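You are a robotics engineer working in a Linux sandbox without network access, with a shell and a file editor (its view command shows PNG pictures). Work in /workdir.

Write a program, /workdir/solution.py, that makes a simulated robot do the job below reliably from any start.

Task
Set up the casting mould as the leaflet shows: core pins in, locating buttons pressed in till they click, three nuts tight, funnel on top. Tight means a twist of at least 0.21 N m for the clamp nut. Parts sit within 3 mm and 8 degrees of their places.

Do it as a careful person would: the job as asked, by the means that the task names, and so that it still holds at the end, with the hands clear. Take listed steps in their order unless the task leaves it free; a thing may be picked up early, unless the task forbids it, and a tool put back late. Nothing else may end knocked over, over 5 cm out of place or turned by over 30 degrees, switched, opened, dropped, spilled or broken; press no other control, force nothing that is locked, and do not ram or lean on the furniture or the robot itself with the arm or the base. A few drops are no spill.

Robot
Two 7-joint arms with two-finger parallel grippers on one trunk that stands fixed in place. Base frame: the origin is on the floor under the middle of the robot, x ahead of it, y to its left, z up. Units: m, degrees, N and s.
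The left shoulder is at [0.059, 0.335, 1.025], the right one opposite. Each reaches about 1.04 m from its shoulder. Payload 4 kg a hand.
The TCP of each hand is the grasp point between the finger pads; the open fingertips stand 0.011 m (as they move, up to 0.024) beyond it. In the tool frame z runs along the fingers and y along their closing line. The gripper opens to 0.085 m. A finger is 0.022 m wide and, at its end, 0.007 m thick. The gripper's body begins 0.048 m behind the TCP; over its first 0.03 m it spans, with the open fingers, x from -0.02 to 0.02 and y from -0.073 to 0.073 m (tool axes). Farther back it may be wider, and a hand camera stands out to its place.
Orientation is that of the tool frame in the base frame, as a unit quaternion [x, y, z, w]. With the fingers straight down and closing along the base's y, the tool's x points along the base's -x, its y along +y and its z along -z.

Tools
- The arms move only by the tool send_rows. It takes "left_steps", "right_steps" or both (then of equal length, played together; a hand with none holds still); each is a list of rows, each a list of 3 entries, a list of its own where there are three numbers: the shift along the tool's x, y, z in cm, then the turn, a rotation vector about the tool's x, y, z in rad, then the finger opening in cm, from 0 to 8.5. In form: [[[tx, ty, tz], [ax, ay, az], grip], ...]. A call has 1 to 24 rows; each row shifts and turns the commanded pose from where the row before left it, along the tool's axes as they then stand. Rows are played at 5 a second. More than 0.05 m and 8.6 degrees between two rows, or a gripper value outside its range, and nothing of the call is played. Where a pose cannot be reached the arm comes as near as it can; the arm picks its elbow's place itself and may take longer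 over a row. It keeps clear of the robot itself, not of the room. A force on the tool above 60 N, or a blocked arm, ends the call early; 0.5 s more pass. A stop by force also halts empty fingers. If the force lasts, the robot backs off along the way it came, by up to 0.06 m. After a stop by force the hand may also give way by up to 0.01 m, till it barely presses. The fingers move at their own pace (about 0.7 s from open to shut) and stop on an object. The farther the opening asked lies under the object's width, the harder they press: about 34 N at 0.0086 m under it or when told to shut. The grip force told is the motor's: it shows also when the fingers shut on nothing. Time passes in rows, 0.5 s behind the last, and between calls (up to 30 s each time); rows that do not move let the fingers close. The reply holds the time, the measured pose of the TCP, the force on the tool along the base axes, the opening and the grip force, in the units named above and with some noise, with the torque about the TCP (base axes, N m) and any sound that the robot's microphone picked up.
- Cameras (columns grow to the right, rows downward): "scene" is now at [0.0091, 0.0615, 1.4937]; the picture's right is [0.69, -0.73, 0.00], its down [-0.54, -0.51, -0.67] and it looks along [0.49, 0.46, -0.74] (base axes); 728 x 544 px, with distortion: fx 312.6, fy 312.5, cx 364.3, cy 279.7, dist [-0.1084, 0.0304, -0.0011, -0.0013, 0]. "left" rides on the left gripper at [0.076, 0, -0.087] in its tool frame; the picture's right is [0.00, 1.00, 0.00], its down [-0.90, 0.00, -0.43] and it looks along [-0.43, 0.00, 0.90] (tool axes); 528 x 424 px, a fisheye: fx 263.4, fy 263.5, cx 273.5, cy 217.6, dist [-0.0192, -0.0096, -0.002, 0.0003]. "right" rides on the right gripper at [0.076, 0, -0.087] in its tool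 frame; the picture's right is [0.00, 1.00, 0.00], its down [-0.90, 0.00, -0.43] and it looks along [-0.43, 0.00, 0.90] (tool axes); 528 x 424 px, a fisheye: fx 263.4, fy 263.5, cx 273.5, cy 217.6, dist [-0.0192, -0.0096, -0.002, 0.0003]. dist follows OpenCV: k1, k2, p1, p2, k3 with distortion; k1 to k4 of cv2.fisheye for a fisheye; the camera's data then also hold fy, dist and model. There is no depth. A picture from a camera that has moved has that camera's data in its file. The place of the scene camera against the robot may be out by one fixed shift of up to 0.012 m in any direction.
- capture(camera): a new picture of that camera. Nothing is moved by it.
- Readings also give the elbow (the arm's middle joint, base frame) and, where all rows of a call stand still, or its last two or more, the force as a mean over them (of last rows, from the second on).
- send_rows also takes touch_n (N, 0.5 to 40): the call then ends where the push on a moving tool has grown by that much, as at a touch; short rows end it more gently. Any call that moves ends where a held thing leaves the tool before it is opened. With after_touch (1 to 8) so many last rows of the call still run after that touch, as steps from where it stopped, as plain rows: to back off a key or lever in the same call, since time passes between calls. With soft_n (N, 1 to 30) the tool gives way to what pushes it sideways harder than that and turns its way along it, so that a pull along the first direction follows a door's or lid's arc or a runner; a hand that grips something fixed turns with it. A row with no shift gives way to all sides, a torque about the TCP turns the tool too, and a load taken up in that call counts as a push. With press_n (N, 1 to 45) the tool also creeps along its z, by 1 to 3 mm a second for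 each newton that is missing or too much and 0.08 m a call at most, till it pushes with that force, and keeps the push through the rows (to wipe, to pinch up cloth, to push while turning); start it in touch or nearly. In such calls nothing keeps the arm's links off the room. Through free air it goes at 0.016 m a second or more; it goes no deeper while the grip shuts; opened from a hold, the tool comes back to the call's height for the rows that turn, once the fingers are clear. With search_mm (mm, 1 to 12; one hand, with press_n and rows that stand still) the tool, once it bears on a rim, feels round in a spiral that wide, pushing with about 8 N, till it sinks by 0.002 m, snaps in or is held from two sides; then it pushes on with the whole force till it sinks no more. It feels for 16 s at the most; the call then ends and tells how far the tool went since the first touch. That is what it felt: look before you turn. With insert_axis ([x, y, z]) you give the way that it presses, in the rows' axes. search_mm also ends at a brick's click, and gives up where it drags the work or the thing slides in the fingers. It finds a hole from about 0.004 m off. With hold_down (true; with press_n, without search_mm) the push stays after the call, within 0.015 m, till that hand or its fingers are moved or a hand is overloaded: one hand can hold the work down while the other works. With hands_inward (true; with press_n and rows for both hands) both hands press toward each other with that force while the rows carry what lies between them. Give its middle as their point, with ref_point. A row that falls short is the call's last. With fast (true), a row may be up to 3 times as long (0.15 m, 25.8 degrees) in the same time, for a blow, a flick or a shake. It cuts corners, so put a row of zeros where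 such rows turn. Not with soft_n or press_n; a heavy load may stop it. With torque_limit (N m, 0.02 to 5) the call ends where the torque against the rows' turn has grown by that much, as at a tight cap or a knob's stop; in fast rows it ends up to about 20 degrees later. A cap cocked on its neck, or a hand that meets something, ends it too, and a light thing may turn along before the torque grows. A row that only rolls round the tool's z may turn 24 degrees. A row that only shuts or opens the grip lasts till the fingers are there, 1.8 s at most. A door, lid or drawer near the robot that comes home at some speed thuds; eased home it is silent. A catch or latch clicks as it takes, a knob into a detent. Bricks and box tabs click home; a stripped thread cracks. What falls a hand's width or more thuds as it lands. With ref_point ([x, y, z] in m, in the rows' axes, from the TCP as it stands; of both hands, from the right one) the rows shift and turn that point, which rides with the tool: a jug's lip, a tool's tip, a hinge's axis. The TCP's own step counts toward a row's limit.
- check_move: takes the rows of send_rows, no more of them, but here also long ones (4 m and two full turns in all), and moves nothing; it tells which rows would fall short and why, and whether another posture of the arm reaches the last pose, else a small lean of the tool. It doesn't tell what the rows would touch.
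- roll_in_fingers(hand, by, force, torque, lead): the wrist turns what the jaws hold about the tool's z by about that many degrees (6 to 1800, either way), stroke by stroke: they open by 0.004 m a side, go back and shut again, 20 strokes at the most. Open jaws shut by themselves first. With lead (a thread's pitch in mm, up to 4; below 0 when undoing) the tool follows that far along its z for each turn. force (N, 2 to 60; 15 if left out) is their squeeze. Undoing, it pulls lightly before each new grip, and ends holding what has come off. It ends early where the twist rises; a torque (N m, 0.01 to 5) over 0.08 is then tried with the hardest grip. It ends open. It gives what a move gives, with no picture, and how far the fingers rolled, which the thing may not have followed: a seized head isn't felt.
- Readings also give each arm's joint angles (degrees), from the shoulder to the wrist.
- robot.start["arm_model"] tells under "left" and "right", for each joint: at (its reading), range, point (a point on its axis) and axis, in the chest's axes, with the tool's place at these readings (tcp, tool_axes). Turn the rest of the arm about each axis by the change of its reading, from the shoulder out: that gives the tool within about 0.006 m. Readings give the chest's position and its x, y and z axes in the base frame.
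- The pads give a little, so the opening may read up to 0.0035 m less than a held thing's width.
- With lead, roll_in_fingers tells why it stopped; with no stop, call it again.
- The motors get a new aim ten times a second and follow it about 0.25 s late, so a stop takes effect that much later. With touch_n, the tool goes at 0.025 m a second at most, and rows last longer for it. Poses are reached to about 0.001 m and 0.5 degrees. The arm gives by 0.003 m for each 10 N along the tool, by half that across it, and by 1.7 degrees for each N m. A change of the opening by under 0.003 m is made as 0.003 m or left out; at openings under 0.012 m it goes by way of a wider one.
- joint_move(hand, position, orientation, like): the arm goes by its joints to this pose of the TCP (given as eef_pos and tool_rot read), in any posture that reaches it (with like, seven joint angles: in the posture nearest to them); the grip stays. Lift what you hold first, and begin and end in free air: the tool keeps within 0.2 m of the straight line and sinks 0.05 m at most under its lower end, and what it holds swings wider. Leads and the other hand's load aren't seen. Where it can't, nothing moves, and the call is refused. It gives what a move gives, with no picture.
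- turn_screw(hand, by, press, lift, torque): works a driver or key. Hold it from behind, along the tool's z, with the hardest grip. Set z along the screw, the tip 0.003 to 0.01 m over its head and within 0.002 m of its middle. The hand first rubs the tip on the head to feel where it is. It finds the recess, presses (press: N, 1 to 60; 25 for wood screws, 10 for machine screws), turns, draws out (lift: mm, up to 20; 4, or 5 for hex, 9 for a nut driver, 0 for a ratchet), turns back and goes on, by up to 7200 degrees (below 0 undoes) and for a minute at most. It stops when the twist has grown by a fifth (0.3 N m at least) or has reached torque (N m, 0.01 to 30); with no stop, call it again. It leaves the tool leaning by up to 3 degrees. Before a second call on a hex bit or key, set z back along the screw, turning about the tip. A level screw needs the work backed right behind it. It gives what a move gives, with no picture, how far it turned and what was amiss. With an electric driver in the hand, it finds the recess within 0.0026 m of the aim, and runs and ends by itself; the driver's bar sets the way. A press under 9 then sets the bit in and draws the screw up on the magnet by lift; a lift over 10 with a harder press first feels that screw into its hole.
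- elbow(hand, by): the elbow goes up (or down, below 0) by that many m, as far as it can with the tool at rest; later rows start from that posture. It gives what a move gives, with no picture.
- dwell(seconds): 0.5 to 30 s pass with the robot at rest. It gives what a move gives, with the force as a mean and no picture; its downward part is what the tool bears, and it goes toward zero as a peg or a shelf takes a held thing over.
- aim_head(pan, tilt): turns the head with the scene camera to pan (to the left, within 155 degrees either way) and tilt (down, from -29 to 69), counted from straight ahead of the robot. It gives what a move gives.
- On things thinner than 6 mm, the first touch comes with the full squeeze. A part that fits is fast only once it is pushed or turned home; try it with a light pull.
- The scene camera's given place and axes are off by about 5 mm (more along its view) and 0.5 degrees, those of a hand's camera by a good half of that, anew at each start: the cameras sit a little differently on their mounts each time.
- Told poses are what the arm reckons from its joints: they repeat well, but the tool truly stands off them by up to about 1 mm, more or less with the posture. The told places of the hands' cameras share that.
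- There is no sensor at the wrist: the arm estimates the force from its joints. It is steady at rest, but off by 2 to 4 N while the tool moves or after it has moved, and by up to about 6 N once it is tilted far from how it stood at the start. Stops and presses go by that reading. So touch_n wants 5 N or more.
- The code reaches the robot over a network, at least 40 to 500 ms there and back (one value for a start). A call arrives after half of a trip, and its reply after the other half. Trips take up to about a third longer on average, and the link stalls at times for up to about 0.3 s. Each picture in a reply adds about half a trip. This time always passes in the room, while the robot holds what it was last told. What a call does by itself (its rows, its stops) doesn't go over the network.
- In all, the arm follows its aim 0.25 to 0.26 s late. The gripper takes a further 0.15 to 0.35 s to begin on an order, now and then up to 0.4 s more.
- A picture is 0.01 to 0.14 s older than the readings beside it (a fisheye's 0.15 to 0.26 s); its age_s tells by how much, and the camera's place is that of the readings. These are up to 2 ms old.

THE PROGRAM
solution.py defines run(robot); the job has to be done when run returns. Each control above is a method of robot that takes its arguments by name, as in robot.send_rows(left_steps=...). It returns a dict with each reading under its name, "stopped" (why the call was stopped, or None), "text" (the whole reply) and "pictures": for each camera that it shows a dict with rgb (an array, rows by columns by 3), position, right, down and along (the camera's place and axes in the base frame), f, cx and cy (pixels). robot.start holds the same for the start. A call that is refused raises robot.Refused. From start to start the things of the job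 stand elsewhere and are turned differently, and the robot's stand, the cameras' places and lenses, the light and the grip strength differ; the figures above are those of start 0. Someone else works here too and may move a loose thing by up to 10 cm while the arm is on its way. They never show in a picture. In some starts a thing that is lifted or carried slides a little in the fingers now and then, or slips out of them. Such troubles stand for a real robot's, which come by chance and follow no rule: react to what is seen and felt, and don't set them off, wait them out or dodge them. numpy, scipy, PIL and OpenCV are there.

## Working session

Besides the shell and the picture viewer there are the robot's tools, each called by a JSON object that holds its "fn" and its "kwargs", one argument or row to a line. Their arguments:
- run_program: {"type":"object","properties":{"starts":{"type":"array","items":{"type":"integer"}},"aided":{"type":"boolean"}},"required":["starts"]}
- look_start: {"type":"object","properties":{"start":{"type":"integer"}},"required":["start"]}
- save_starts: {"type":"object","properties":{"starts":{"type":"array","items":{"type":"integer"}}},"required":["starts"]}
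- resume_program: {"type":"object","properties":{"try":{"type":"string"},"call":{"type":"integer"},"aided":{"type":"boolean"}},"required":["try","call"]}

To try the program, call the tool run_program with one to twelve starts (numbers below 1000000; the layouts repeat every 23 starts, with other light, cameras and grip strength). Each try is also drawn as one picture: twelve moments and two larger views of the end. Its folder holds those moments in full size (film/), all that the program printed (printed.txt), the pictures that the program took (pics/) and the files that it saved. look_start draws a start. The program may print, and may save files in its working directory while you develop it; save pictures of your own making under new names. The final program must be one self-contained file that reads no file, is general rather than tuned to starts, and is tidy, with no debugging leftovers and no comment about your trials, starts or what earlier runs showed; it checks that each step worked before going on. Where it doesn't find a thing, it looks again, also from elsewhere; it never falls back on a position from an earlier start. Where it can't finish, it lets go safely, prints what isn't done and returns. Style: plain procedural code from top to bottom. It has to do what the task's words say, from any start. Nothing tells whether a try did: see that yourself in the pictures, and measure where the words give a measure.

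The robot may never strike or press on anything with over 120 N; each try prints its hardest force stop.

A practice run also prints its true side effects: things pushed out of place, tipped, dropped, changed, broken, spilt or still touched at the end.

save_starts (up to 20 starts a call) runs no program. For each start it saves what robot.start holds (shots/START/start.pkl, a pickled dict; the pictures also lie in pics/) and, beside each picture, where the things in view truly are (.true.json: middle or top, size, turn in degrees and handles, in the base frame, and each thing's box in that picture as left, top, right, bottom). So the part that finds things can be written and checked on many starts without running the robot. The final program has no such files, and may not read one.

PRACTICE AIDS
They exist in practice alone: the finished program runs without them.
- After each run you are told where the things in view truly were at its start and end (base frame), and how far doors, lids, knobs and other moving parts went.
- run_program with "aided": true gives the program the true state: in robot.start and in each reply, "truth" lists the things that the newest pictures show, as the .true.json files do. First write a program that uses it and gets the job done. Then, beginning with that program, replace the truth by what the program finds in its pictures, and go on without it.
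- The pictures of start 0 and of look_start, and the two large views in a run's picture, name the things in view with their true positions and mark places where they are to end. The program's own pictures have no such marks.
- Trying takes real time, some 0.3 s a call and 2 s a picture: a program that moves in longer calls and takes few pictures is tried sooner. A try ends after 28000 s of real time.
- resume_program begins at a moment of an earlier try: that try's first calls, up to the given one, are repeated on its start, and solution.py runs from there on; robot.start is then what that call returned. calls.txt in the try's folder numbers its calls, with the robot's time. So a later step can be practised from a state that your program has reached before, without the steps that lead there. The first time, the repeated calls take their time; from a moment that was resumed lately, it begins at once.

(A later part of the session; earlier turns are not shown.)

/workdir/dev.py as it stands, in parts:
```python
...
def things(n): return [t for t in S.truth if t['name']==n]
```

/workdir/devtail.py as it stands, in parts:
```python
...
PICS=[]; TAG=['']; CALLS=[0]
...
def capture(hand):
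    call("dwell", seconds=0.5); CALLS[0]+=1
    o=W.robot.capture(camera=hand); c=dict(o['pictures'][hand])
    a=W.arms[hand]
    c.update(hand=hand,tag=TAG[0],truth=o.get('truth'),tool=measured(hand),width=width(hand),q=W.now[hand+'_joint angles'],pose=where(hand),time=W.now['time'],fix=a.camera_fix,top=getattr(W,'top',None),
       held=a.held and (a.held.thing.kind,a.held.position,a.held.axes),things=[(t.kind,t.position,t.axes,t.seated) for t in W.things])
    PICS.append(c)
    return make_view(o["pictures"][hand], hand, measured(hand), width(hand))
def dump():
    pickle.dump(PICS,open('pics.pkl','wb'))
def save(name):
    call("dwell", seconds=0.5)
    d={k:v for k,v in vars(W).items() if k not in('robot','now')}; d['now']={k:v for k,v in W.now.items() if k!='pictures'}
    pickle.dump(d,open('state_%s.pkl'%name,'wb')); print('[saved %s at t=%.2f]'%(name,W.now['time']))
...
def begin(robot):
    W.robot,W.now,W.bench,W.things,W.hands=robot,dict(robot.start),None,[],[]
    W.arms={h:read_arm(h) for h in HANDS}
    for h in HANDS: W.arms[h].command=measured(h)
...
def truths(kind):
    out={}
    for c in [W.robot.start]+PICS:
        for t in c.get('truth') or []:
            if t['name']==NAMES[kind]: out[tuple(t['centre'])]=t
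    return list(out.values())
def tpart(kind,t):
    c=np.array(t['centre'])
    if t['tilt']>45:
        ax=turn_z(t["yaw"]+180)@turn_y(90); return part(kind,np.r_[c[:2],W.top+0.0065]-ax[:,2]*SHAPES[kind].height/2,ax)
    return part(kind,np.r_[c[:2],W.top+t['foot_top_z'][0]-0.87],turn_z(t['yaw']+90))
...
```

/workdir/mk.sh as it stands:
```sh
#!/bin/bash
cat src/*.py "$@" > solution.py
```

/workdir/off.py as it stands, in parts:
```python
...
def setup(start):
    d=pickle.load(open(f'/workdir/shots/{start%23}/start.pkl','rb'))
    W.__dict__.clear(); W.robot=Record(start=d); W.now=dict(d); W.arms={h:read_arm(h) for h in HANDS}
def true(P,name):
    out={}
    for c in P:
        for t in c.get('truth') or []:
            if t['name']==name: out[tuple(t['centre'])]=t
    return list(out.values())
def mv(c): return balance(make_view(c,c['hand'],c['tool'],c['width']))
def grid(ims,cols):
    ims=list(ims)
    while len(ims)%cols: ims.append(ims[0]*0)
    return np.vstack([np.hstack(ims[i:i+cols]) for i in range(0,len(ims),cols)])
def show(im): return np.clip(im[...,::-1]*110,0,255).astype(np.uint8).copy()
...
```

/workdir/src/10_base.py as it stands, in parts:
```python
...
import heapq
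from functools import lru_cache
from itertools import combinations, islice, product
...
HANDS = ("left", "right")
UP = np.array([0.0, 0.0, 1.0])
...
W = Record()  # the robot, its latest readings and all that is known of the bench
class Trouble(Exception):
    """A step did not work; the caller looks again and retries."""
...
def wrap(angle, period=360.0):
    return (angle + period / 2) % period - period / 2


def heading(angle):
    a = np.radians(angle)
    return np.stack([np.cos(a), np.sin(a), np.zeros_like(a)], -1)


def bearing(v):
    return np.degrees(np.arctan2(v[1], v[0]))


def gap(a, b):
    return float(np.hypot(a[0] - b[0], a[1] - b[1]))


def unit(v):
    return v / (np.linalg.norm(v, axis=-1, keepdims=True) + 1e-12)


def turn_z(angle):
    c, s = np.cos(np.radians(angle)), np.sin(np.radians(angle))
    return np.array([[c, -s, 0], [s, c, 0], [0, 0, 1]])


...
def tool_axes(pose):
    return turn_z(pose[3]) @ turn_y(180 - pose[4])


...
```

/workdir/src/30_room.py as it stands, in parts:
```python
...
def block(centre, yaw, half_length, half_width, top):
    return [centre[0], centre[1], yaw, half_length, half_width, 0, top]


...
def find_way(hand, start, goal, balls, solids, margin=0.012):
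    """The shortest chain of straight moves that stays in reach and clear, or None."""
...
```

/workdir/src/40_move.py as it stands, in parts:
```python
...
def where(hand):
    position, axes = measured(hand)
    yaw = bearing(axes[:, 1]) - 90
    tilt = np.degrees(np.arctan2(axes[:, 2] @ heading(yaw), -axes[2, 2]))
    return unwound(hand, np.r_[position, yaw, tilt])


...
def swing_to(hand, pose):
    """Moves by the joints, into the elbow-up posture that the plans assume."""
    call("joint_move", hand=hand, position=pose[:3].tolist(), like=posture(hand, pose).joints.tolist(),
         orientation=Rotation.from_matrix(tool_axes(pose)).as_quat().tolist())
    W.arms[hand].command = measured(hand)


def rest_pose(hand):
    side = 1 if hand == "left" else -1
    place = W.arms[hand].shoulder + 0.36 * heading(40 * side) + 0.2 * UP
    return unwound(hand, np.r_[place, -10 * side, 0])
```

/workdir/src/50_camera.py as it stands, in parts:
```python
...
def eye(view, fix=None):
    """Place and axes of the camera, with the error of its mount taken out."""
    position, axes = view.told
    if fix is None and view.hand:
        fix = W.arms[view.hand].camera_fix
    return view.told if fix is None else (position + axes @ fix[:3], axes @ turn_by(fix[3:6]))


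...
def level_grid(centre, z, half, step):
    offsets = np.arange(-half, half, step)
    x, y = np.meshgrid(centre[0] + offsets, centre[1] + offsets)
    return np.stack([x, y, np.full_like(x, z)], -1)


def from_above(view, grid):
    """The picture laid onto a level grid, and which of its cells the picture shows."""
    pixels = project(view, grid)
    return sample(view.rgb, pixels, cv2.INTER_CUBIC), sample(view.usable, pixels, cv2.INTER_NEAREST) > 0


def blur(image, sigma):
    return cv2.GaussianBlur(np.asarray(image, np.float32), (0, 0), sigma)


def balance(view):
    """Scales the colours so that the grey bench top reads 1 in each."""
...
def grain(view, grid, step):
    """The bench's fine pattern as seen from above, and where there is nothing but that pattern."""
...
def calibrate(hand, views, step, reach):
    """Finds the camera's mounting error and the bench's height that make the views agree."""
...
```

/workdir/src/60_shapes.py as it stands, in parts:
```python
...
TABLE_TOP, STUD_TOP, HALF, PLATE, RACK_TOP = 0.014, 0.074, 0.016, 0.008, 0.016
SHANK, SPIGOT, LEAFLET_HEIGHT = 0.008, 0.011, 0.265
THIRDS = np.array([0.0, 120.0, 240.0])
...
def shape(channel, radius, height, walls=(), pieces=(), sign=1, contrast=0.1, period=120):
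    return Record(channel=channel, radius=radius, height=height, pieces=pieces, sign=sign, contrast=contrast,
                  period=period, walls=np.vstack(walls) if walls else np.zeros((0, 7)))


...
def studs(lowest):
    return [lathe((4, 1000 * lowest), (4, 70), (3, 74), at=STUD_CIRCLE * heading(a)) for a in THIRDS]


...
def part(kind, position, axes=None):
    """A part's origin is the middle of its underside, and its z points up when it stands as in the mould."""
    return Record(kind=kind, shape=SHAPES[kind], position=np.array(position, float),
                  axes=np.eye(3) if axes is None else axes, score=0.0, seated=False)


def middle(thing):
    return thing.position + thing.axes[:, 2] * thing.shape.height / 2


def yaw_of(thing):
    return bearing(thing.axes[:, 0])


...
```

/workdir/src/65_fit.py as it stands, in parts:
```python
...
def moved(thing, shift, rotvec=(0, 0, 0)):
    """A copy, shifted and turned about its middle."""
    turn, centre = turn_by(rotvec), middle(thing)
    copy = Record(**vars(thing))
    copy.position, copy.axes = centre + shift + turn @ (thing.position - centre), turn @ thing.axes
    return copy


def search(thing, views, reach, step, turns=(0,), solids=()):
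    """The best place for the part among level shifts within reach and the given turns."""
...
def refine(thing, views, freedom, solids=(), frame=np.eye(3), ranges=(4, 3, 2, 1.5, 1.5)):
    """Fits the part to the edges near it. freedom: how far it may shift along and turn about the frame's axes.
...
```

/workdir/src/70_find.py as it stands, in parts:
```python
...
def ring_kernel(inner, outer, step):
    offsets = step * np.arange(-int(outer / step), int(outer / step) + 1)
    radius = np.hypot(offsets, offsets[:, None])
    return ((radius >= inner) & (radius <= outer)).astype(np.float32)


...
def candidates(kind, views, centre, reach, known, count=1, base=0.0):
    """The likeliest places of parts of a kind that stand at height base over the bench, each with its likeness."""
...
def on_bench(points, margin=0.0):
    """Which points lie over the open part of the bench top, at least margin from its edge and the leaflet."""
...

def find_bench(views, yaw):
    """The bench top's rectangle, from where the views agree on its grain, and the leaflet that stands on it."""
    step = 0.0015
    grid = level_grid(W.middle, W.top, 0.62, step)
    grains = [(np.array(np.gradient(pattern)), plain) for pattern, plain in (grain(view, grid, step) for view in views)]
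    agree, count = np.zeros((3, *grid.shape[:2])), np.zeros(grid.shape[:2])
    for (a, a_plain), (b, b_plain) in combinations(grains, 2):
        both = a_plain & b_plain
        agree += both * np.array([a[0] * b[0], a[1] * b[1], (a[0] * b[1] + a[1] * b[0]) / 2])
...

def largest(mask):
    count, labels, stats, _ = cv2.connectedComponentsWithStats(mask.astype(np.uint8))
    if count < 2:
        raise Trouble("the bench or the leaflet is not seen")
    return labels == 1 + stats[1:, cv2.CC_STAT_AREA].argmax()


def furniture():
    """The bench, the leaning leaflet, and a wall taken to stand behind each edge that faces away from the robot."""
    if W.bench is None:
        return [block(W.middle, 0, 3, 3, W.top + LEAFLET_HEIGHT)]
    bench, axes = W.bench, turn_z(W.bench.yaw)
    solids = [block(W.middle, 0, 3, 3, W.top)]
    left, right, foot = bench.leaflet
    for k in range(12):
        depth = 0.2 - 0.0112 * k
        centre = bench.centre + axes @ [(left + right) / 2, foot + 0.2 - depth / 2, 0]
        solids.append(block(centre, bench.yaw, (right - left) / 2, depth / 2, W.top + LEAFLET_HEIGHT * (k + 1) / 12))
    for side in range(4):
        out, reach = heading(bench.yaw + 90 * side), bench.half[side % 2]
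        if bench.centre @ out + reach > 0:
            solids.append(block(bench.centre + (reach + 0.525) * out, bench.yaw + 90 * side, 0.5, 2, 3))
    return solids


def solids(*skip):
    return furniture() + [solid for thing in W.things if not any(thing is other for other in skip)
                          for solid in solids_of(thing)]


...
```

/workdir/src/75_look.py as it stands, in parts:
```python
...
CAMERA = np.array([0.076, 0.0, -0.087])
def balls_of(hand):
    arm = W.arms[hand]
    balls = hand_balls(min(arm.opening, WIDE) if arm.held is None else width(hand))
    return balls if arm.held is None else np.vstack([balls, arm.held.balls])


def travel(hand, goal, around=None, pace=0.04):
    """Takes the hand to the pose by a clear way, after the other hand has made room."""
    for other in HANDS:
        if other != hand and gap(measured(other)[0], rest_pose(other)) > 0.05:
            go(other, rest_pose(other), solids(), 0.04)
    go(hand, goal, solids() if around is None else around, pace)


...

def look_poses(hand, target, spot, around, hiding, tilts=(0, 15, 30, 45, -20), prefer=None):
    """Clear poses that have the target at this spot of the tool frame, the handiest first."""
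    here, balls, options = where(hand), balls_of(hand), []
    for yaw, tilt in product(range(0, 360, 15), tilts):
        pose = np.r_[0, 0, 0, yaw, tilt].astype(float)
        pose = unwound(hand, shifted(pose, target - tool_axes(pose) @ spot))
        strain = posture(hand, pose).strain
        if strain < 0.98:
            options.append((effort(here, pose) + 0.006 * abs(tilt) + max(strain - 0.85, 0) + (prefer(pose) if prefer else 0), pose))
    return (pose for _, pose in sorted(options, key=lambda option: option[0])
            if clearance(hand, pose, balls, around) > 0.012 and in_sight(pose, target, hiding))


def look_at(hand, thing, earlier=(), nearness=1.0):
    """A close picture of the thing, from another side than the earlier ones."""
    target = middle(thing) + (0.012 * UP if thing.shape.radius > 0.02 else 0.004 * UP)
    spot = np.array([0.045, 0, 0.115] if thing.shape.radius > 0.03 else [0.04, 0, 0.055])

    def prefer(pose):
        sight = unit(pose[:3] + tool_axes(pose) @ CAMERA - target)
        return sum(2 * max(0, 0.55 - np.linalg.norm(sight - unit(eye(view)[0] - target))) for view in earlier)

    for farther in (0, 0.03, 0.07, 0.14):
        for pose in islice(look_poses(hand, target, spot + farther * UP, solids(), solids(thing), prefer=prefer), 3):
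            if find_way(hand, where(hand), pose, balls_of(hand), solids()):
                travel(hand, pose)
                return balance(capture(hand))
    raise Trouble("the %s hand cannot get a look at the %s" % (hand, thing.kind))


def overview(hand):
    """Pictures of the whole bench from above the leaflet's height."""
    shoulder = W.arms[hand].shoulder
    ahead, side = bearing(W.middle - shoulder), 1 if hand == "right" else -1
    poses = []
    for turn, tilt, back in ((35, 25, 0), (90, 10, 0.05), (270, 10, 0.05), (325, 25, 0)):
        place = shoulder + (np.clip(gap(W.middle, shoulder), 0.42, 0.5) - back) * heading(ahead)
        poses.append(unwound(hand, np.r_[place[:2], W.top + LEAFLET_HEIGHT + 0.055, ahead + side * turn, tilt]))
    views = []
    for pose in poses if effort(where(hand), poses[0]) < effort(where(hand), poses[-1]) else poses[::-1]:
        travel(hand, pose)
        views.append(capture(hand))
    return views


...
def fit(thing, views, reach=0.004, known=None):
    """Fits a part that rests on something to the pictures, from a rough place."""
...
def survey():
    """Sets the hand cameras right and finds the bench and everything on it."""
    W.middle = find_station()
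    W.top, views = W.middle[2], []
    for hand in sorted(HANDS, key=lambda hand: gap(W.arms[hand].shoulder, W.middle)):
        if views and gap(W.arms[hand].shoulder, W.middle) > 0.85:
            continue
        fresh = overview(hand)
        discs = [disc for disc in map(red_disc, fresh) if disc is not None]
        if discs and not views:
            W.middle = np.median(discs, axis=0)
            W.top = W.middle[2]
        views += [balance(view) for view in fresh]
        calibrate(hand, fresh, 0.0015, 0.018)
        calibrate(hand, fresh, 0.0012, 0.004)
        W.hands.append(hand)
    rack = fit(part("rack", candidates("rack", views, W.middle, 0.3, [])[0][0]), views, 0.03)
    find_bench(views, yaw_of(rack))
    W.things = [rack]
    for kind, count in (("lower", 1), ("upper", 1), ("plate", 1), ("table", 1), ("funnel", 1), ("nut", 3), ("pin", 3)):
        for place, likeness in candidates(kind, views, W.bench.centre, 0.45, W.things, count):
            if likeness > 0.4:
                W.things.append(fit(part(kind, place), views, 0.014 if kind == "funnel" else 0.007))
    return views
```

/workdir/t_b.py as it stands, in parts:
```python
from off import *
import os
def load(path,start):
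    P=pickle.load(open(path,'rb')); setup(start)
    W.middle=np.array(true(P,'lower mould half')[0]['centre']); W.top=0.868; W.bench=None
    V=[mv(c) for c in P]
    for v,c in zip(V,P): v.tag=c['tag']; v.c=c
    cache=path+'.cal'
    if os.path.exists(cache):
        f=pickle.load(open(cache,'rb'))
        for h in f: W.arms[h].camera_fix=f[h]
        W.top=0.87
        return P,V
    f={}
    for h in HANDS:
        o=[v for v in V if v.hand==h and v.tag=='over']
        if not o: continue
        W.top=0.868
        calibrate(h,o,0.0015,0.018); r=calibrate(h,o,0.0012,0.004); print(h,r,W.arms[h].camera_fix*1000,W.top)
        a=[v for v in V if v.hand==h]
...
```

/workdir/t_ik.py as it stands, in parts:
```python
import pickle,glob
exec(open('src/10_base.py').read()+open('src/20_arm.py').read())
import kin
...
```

View /workdir/v/a.png

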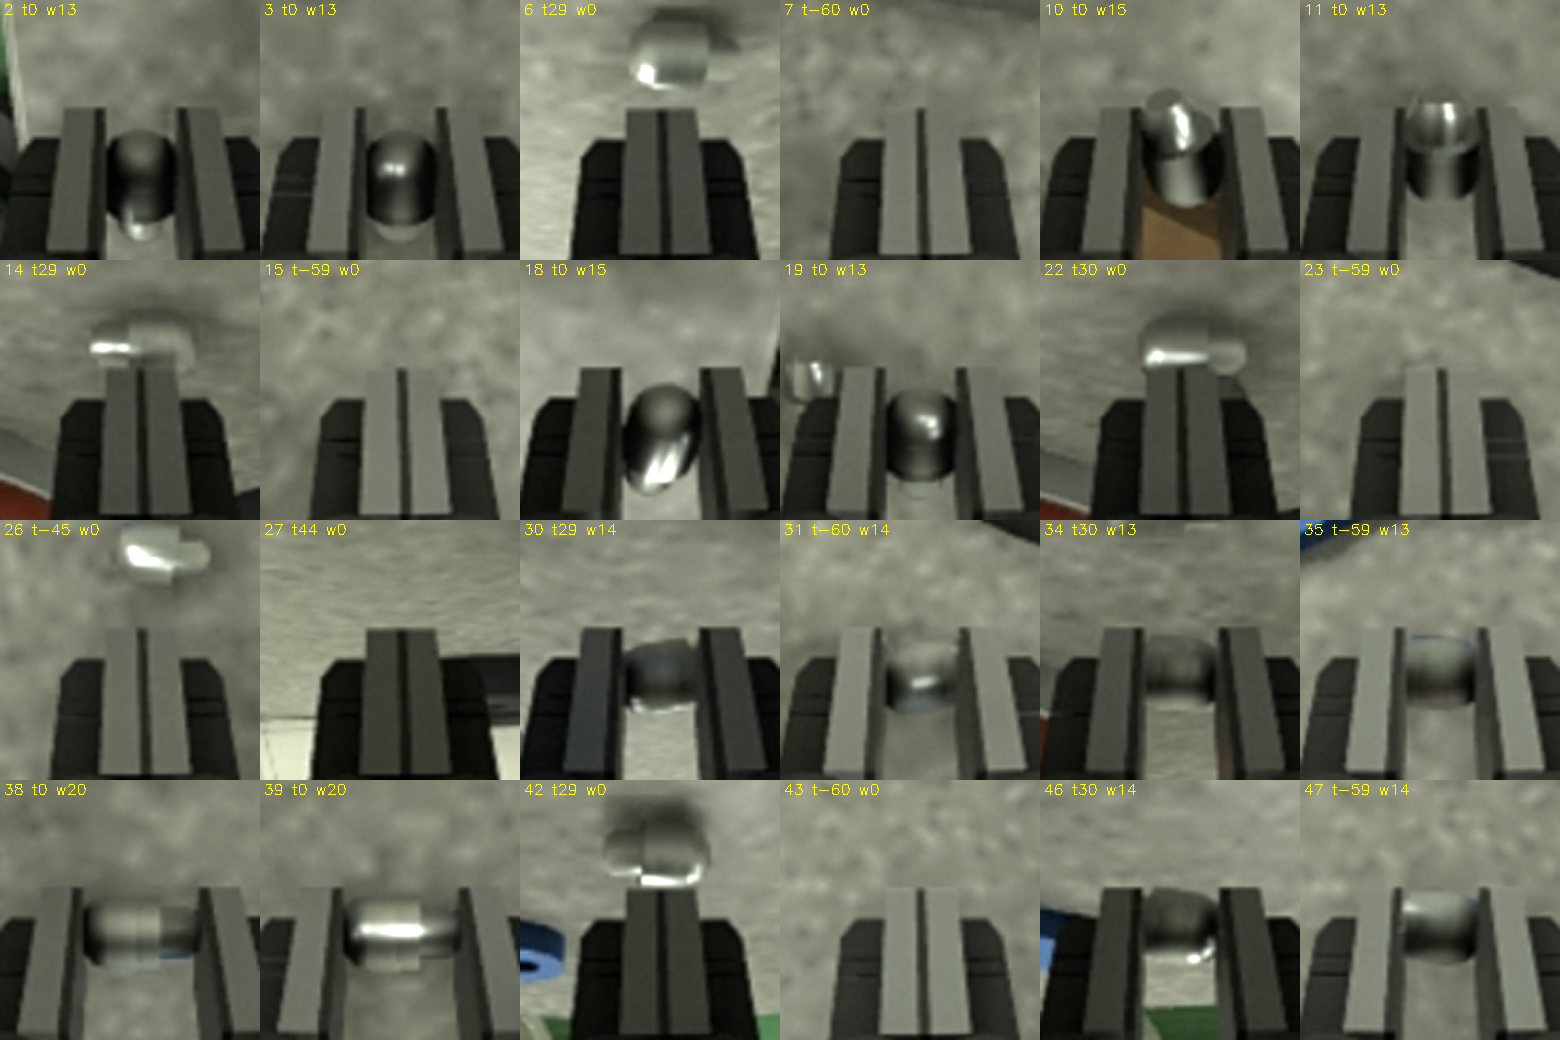

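```bash
cd /workdir && cat > t_e.py <<'EOF'
from t_b import *
for s in (22,4):
    P,V=load(f'runs/011_start{s}/pics.pkl',s); W.things=[]
    B=[v for v in V if v.tag=='button']
    for k in range(0,9,3):
        vs=B[k:k+3]; t=min(true(P,'locating button'),key=lambda t:gap(t['centre'],vs[0].c['target'])); T=tpart('button',t)
        out=''
        for sub in ([0],[1],[2],[0,1],[0,1,2]):
            views=[vs[i] for i in sub]; res=[]
            for turn in range(0,360,10):
                f=search(moved(T,0,np.radians(turn)*UP),views,0.005,0.0007); res.append((f.score,turn,f))
            best=max(res,key=lambda r:r[0]); opp=max([r for r in res if abs(wrap(r[1]-best[1]))>60],key=lambda r:r[0])
            f=refine(best[2],views,[.003,.003,0,0,0,10]); d=(middle(f)-middle(T))@T.axes*1000
            out+='| %4.0f %4.1f %4.1f  %.2f/%.2f '%(wrap(bearing(f.axes[:,2])-bearing(T.axes[:,2])),d[2],d[1],best[0],opp[0])
        print(out)
EOF
time python3 t_e.py
```

```text
|   -1 -0.5 -0.1  0.61/0.59 |   -3 -0.9  1.0  0.64/0.62 |    5 -0.6  0.5  0.62/0.59 |    4 -0.9  0.4  0.70/0.67 |    4 -0.7  0.4  0.73/0.68 
| -169 -0.0 -0.6  0.62/0.60 |  168 -2.1  0.2  0.59/0.58 |   -0 -0.6  0.2  0.59/0.58 | -174  0.9  0.2  0.66/0.65 |    1  0.6  0.2  0.68/0.67 
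|   -2 -1.2  0.2  0.55/0.54 |   -7 -0.9 -0.3  0.56/0.54 |  -11  4.1  1.9  0.57/0.54 |   -2 -0.9  0.1  0.64/0.61 |   -2 -1.1  0.1  0.66/0.61 
|  -24 -1.7 -2.5  0.60/0.59 |   -5 -1.9 -0.1  0.54/0.50 |   -8 -1.1  1.3  0.63/0.59 |   -4 -1.6 -0.1  0.63/0.60 |  -17 -1.9 -1.4  0.66/0.65 
|  -10  0.1 -5.5  0.62/0.61 |    4  0.5 -0.4  0.58/0.54 |   14  2.1 -1.9  0.53/0.52 |    1 -0.9 -0.8  0.67/0.65 |    5 -0.7 -0.7  0.64/0.61 
|   -2 -0.8 -0.9  0.60/0.58 |   10 -0.8 -2.0  0.60/0.56 | -175  1.3 -2.9  0.57/0.55 |  -10 -1.4 -1.5  0.64/0.60 |    1 -1.0 -1.2  0.65/0.63 
real	0m6.984s
user	0m5.693s
sys	0m0.538s
```

```bash
cd /workdir && cat > t_f.py <<'EOF'
from t_b import *
ims=[]
for s in (22,4):
    P,V=load(f'runs/011_start{s}/pics.pkl',s)
    g=level_grid(W.middle,0.87,0.62,0.0032)
    for v in [v for v in V if v.tag=='over'][-4:]:
        c,sh=from_above(v,g); ims.append(show(c*sh[...,None])[::-1])
cv2.imwrite('v/a.png',grid(ims,4))
EOF
python3 t_f.py
```

```text
(no output)
```

View /workdir/v/a.png

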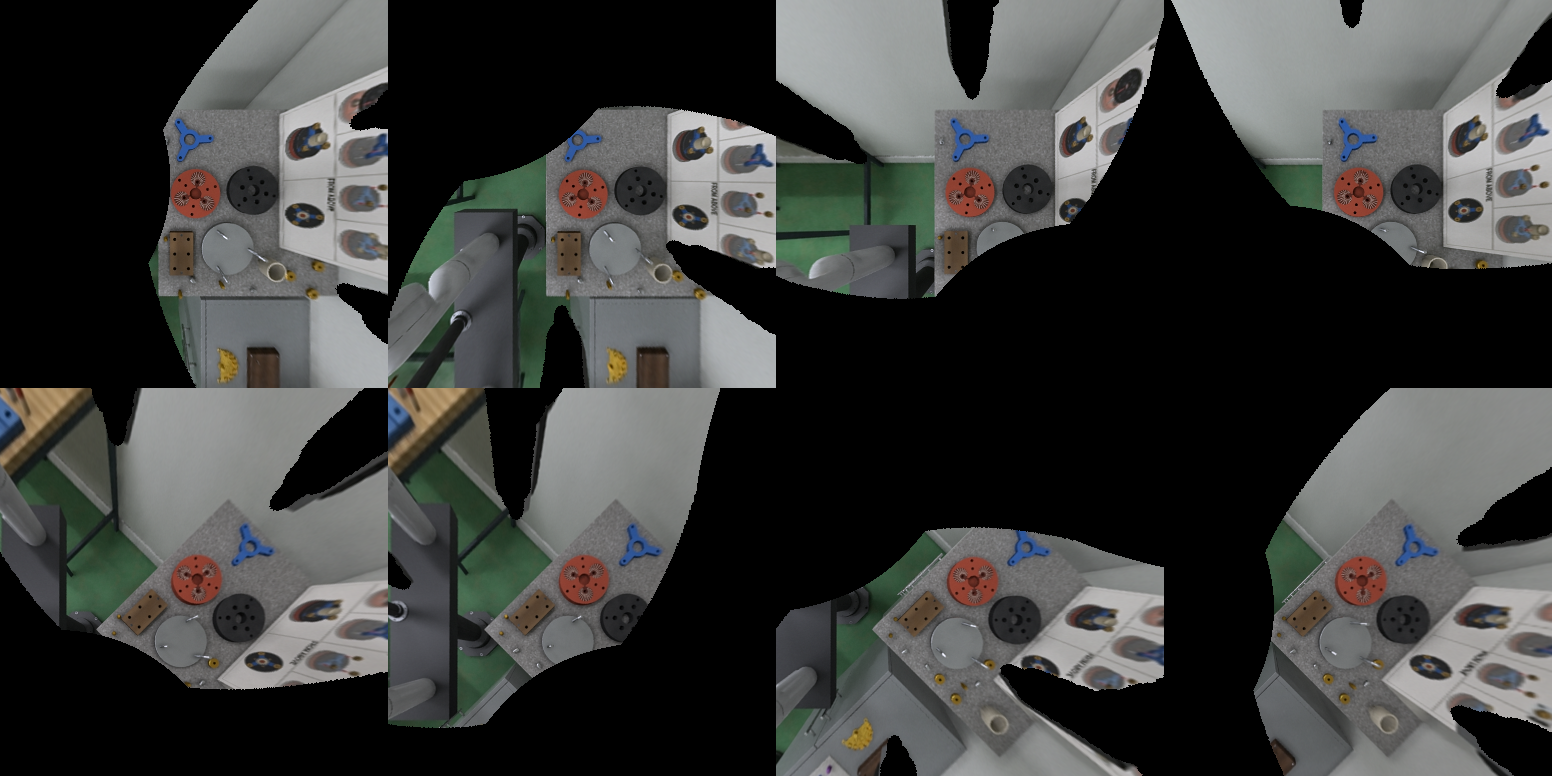

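```bash
cd /workdir && python3 - <<'EOF'
s=open('src/70_find.py').read()
old=s[s.index("def find_bench(views, yaw):"):s.index("def largest(mask):")]
new='''def find_leaflet(views, yaw):
    """The middle of the leaflet's foot, a long bright edge that runs the way the rack does, and the bench's yaw."""
    step, best = 0.002, (0, None, None)
    for facing in (yaw, yaw + 180):
        grid = level_grid([0, 0], 0, 0.62, step) @ turn_z(facing).T + np.r_[W.middle[:2], W.top]
        total, count = np.zeros((2, *grid.shape[:2]))
        for view in views:
            colours, shown = from_above(view, grid)
            light = np.log(np.maximum(blur(colours.min(2), 1), 0.7))
            shown = np.roll(shown, -2, 0) & np.roll(shown, 2, 0)
            total, count = total + shown * np.tanh((np.roll(light, -2, 0) - np.roll(light, 2, 0)) / 0.25), count + shown
        edge = cv2.blur((total / np.maximum(count, 1) - 0.1 * (count > 0)).astype(np.float32), (int(LEAFLET_WIDTH / step), 3))
        best = max(best, (edge.max(), grid[np.unravel_index(edge.argmax(), edge.shape)], facing), key=lambda item: item[0])
    if best[0] < 0.2:
        raise Trouble("the leaflet is not seen")
    return best[1:]


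def find_bench(views, foot, yaw):
    """The bench top's rectangle, from where the views agree on its grain."""
    step = 0.0015
    grid = level_grid(W.middle, W.top, 0.62, step)
    slopes, count = np.zeros((2, *grid.shape[:2]), np.float32), np.zeros(grid.shape[:2], np.float32)
    agree, pairs = np.zeros((3, *grid.shape[:2]), np.float32), count.copy()
    for view in views:
        pattern, plain = grain(view, grid, step)
        slope = np.array(np.gradient(pattern)) * plain
        agree += [slope[0] * slopes[0], slope[1] * slopes[1], (slope[0] * slopes[1] + slope[1] * slopes[0]) / 2]
        pairs, slopes, count = pairs + count * plain, slopes + slope, count + plain
    xx, yy, xy = [blur(term, 5) / (blur(pairs, 5) + 0.2) for term in agree]
    mean, spread = (xx + yy) / 2, np.hypot((xx - yy) / 2, xy)
    speckled = mean - spread
    typical = np.percentile(speckled[np.linalg.norm(grid - W.middle, axis=2) < 0.2], 80)
    granite = (speckled > 0.12 * typical) & (speckled > 0.2 * mean) & (pairs > 0)
    granite = cv2.morphologyEx(granite.astype(np.uint8), cv2.MORPH_OPEN, ring_kernel(0, 0.008, step).astype(np.uint8))
    joined = largest(cv2.dilate(granite, ring_kernel(0, 0.03, step).astype(np.uint8))) & (granite > 0)
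    low, high = np.percentile(grid[joined] @ turn_z(yaw), [0.1, 99.9], axis=0)
    high[1] = max(high[1], foot @ heading(yaw + 90) + LEAFLET_DEPTH)
    centre = turn_z(yaw) @ (low + high) / 2
    along, back, _ = (foot - centre) @ turn_z(yaw)
    W.bench = Record(centre=centre, yaw=yaw, half=(high - low)[:2] / 2,
                     leaflet=(along - LEAFLET_WIDTH / 2, along + LEAFLET_WIDTH / 2, back))


'''
s=s.replace(old,new)
s=s.replace("depth = 0.2 - 0.0112 * k","depth = 0.2 - LEAFLET_DEPTH * k / 12")
s=s.replace('''def solids(*skip):
    return furniture() +''','''def solids(*skip):
    """All that the hands must keep clear of; until the parts are found, a layer as high as the studs."""
    unknown = [] if W.things else [block(W.middle, 0, 3, 3, W.top + STUD_TOP)]
    return furniture() + unknown +''')
open('src/70_find.py','w').write(s)
s=open('src/60_shapes.py').read()
s=s.replace("SHANK, SPIGOT, LEAFLET_HEIGHT = 0.008, 0.011, 0.265","SHANK, SPIGOT = 0.008, 0.011\nLEAFLET_WIDTH, LEAFLET_HEIGHT, LEAFLET_DEPTH = 0.42, 0.265, 0.134")
open('src/60_shapes.py','w').write(s)
s=open('src/75_look.py').read()
old=s[s.index("def look_at("):s.index("def overview(")]
new='''def look(hand, target, spot, hiding, earlier=(), tilts=(0, 15, 30, 45, -20)):
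    """A picture with the target at about that spot of the tool frame, from another side than the earlier ones."""
    def prefer(pose):
        sight = unit(pose[:3] + tool_axes(pose) @ CAMERA - target)
        return sum(2 * max(0, 0.55 - np.linalg.norm(sight - unit(eye(view)[0] - target))) for view in earlier)

    for farther in (0, 0.015, 0.035, 0.07, 0.14):
        for pose in islice(look_poses(hand, target, spot + farther * UP, solids(), hiding, tilts, prefer), 3):
            if find_way(hand, where(hand), pose, balls_of(hand), solids()):
                travel(hand, pose)
                return balance(capture(hand))
    raise Trouble("the %s hand cannot get a look" % hand)


def look_at(hand, thing, earlier=()):
    spot = np.array([0.045, 0, 0.115] if thing.shape.radius > 0.03 else [0.04, 0, 0.055])
    return look(hand, middle(thing) + (0.012 if thing.shape.radius > 0.02 else 0.004) * UP, spot, solids(thing), earlier)


def nearest_hand(place):
    return min(W.hands, key=lambda hand: gap(W.arms[hand].shoulder, place))


def scan():
    """Closer pictures of every stretch of the bench."""
    bench, views = W.bench, []
    cells = np.array([[x * (1 if y else -1), y, 0] for y in (-1, 0, 1) for x in (-1, 0, 1)]) * np.r_[bench.half - 0.09, 0]
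    spots = [spot for spot in cells @ turn_z(bench.yaw).T + bench.centre if on_bench(spot)]
    for hand in W.hands[::-1]:
        for spot in spots:
            if gap(W.arms[hand].shoulder, spot) < 0.08 + gap(W.arms[nearest_hand(spot)].shoulder, spot):
                with suppress(Trouble):
                    views.append(look(hand, spot + 0.01 * UP, np.array([0.04, 0, 0.17]), furniture()))
    return views


'''
s=s.replace(old,new)
s=s.replace("def look_poses(hand, target, spot, around, hiding, tilts=(0, 15, 30, 45, -20), prefer=None):","def look_poses(hand, target, spot, around, hiding, tilts, prefer):").replace("(prefer(pose) if prefer else 0)","prefer(pose)")
old=s[s.index("    rack = fit(part("):]
new='''    rack = fit(part("rack", candidates("rack", views, W.middle, 0.3, [])[0][0]), views, 0.03)
    foot, yaw = find_leaflet(views, yaw_of(rack))
    find_bench(views, foot, yaw)
    closer = scan()
    for hand in W.hands[::-1]:
        calibrate(hand, [view for view in views + closer if view.hand == hand], 0.0011, 0.003)
    find_bench(views + closer, foot, yaw)
    rack.position[2] = W.top
    W.things = [fit(rack, closer)]
    for kind, count in (("lower", 1), ("upper", 1), ("plate", 1), ("table", 1), ("funnel", 1), ("nut", 3), ("pin", 3)):
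        for place, likeness in candidates(kind, closer, W.bench.centre, 0.45, W.things, count):
            if likeness > 0.4:
                W.things.append(fit(part(kind, place), closer, 0.02 if kind == "funnel" else 0.007))
    return closer
'''
s=s.replace(old,new)
open('src/75_look.py','w').write(s)
s=open('src/10_base.py').read()
s=s.replace("from functools","from contextlib import suppress\nfrom functools")
open('src/10_base.py','w').write(s)
EOF
cat > t_f.py <<'EOF'
from t_b import *
for s,f in ((22,'011'),(4,'011'),(1,'010'),(4,'010'),(22,'010')):
    P=pickle.load(open(f'runs/{f}_start{s}/pics.pkl','rb')); P=[c for c in P if c.get('hand') in HANDS and c.get('tag','over')=='over']; setup(s)
    W.middle=np.array(true(P,'lower mould half')[0]['centre']); W.top=0.868; W.bench=None; W.things=[]
    V=[mv(c) for c in P]
    for h in {v.hand for v in V}: calibrate(h,[v for v in V if v.hand==h],0.0015,0.018)
    rack = fit(part("rack", candidates("rack", V, W.middle, 0.3, [])[0][0]), V, 0.03)
    t=time.time(); foot,yaw=find_leaflet(V,yaw_of(rack)); find_bench(V,foot,yaw); T=true(P,'mould table')[0]; R=turn_z(T['yaw']); o=np.array(T['centre'])
    print(s,rack.score,(rack.position-o)@R*1000,(foot-o)@R*1000,wrap(yaw-T['yaw']),((W.bench.centre-o)@R)[:2]*1000-W.bench.half*1000,((W.bench.centre-o)@R)[:2]*1000+W.bench.half*1000,time.time()-t)
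EOF
python3 t_f.py
```

```text
22 0.5217104443003192 [  15.86 -143.01  -38.69] [-209.98  174.    -38.69] -0.004166476388490992 [-448.5  -220.52] [159.01 308.  ] 1.718160629272461
4 0.4520097860530506 [  16.36 -142.59  -39.19] [-210.45  175.78  -39.19] -0.2602425314339598 [-437.2  -226.67] [166.02 370.83] 3.3715291023254395
1 0.4375693079852726 [  15.85 -142.64  -38.5 ] [-208.41  173.94  -38.5 ] 0.08631320289705968 [-442.79 -222.21] [158.91 308.04] 1.6512510776519775
4 0.2484850098327151 [  15.42 -142.56  -43.51] [-260.13  519.24  -43.51] -179.77583209524755 [-449.89 -225.25] [168.81 377.34] 3.6360836029052734
22 0.47770610718487544 [  15.31 -142.94  -37.79] [-209.5   172.07  -37.79] -0.10448087592624233 [-445.36 -220.92] [157.75 305.95] 1.7351160049438477
```

```bash
cd /workdir && python3 - <<'EOF'
s=open('src/70_find.py').read()
s=s.replace('''        best = max(best, (edge.max()''','''        edge[:len(edge) // 2] = 0
        best = max(best, (edge.max()''')
open('src/70_find.py','w').write(s)
EOF
cat > e8.py <<'EOF'
_scan=scan
def scan():
    TAG[0]='scan'; return _scan()
def run(robot):
    begin(robot)
    try:
        for h in HANDS: swing_to(h,rest_pose(h))
        TAG[0]='over'
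        try: survey()
        except Trouble as e: print('survey',e); return
        b=W.bench; print('bench',b.half*1000,np.array(b.leaflet)*1000,round(W.top,4),[round(1000*min([gap(t.position,x['centre']) for x in truths(t.kind)]+[9])) for t in W.things[1:]],sum(c['tag']=='scan' for c in PICS),W.now['time'])
        B=[tpart('button',t) for t in truths('button')]; W.things+=B
        for t in sorted(B,key=lambda t:nearest_hand(t.position)!=W.hands[0]):
            h=nearest_hand(t.position); V=[]
            for k in range(5):
                TAG[0]='button' if k<2 else 'near'
                try:
                    V.append(look_at(h,t,V) if k<2 else look(h,middle(t)+0.004*UP,np.array([0.083,0,-0.012]),solids(t),V[2:],(30,20,40))); PICS[-1]['target']=middle(t)
                except Trouble as e: print(k,e)
        save('a')
    finally: dump()
EOF
./mk.sh devtail.py e8.py
```

```text
(no output)
```

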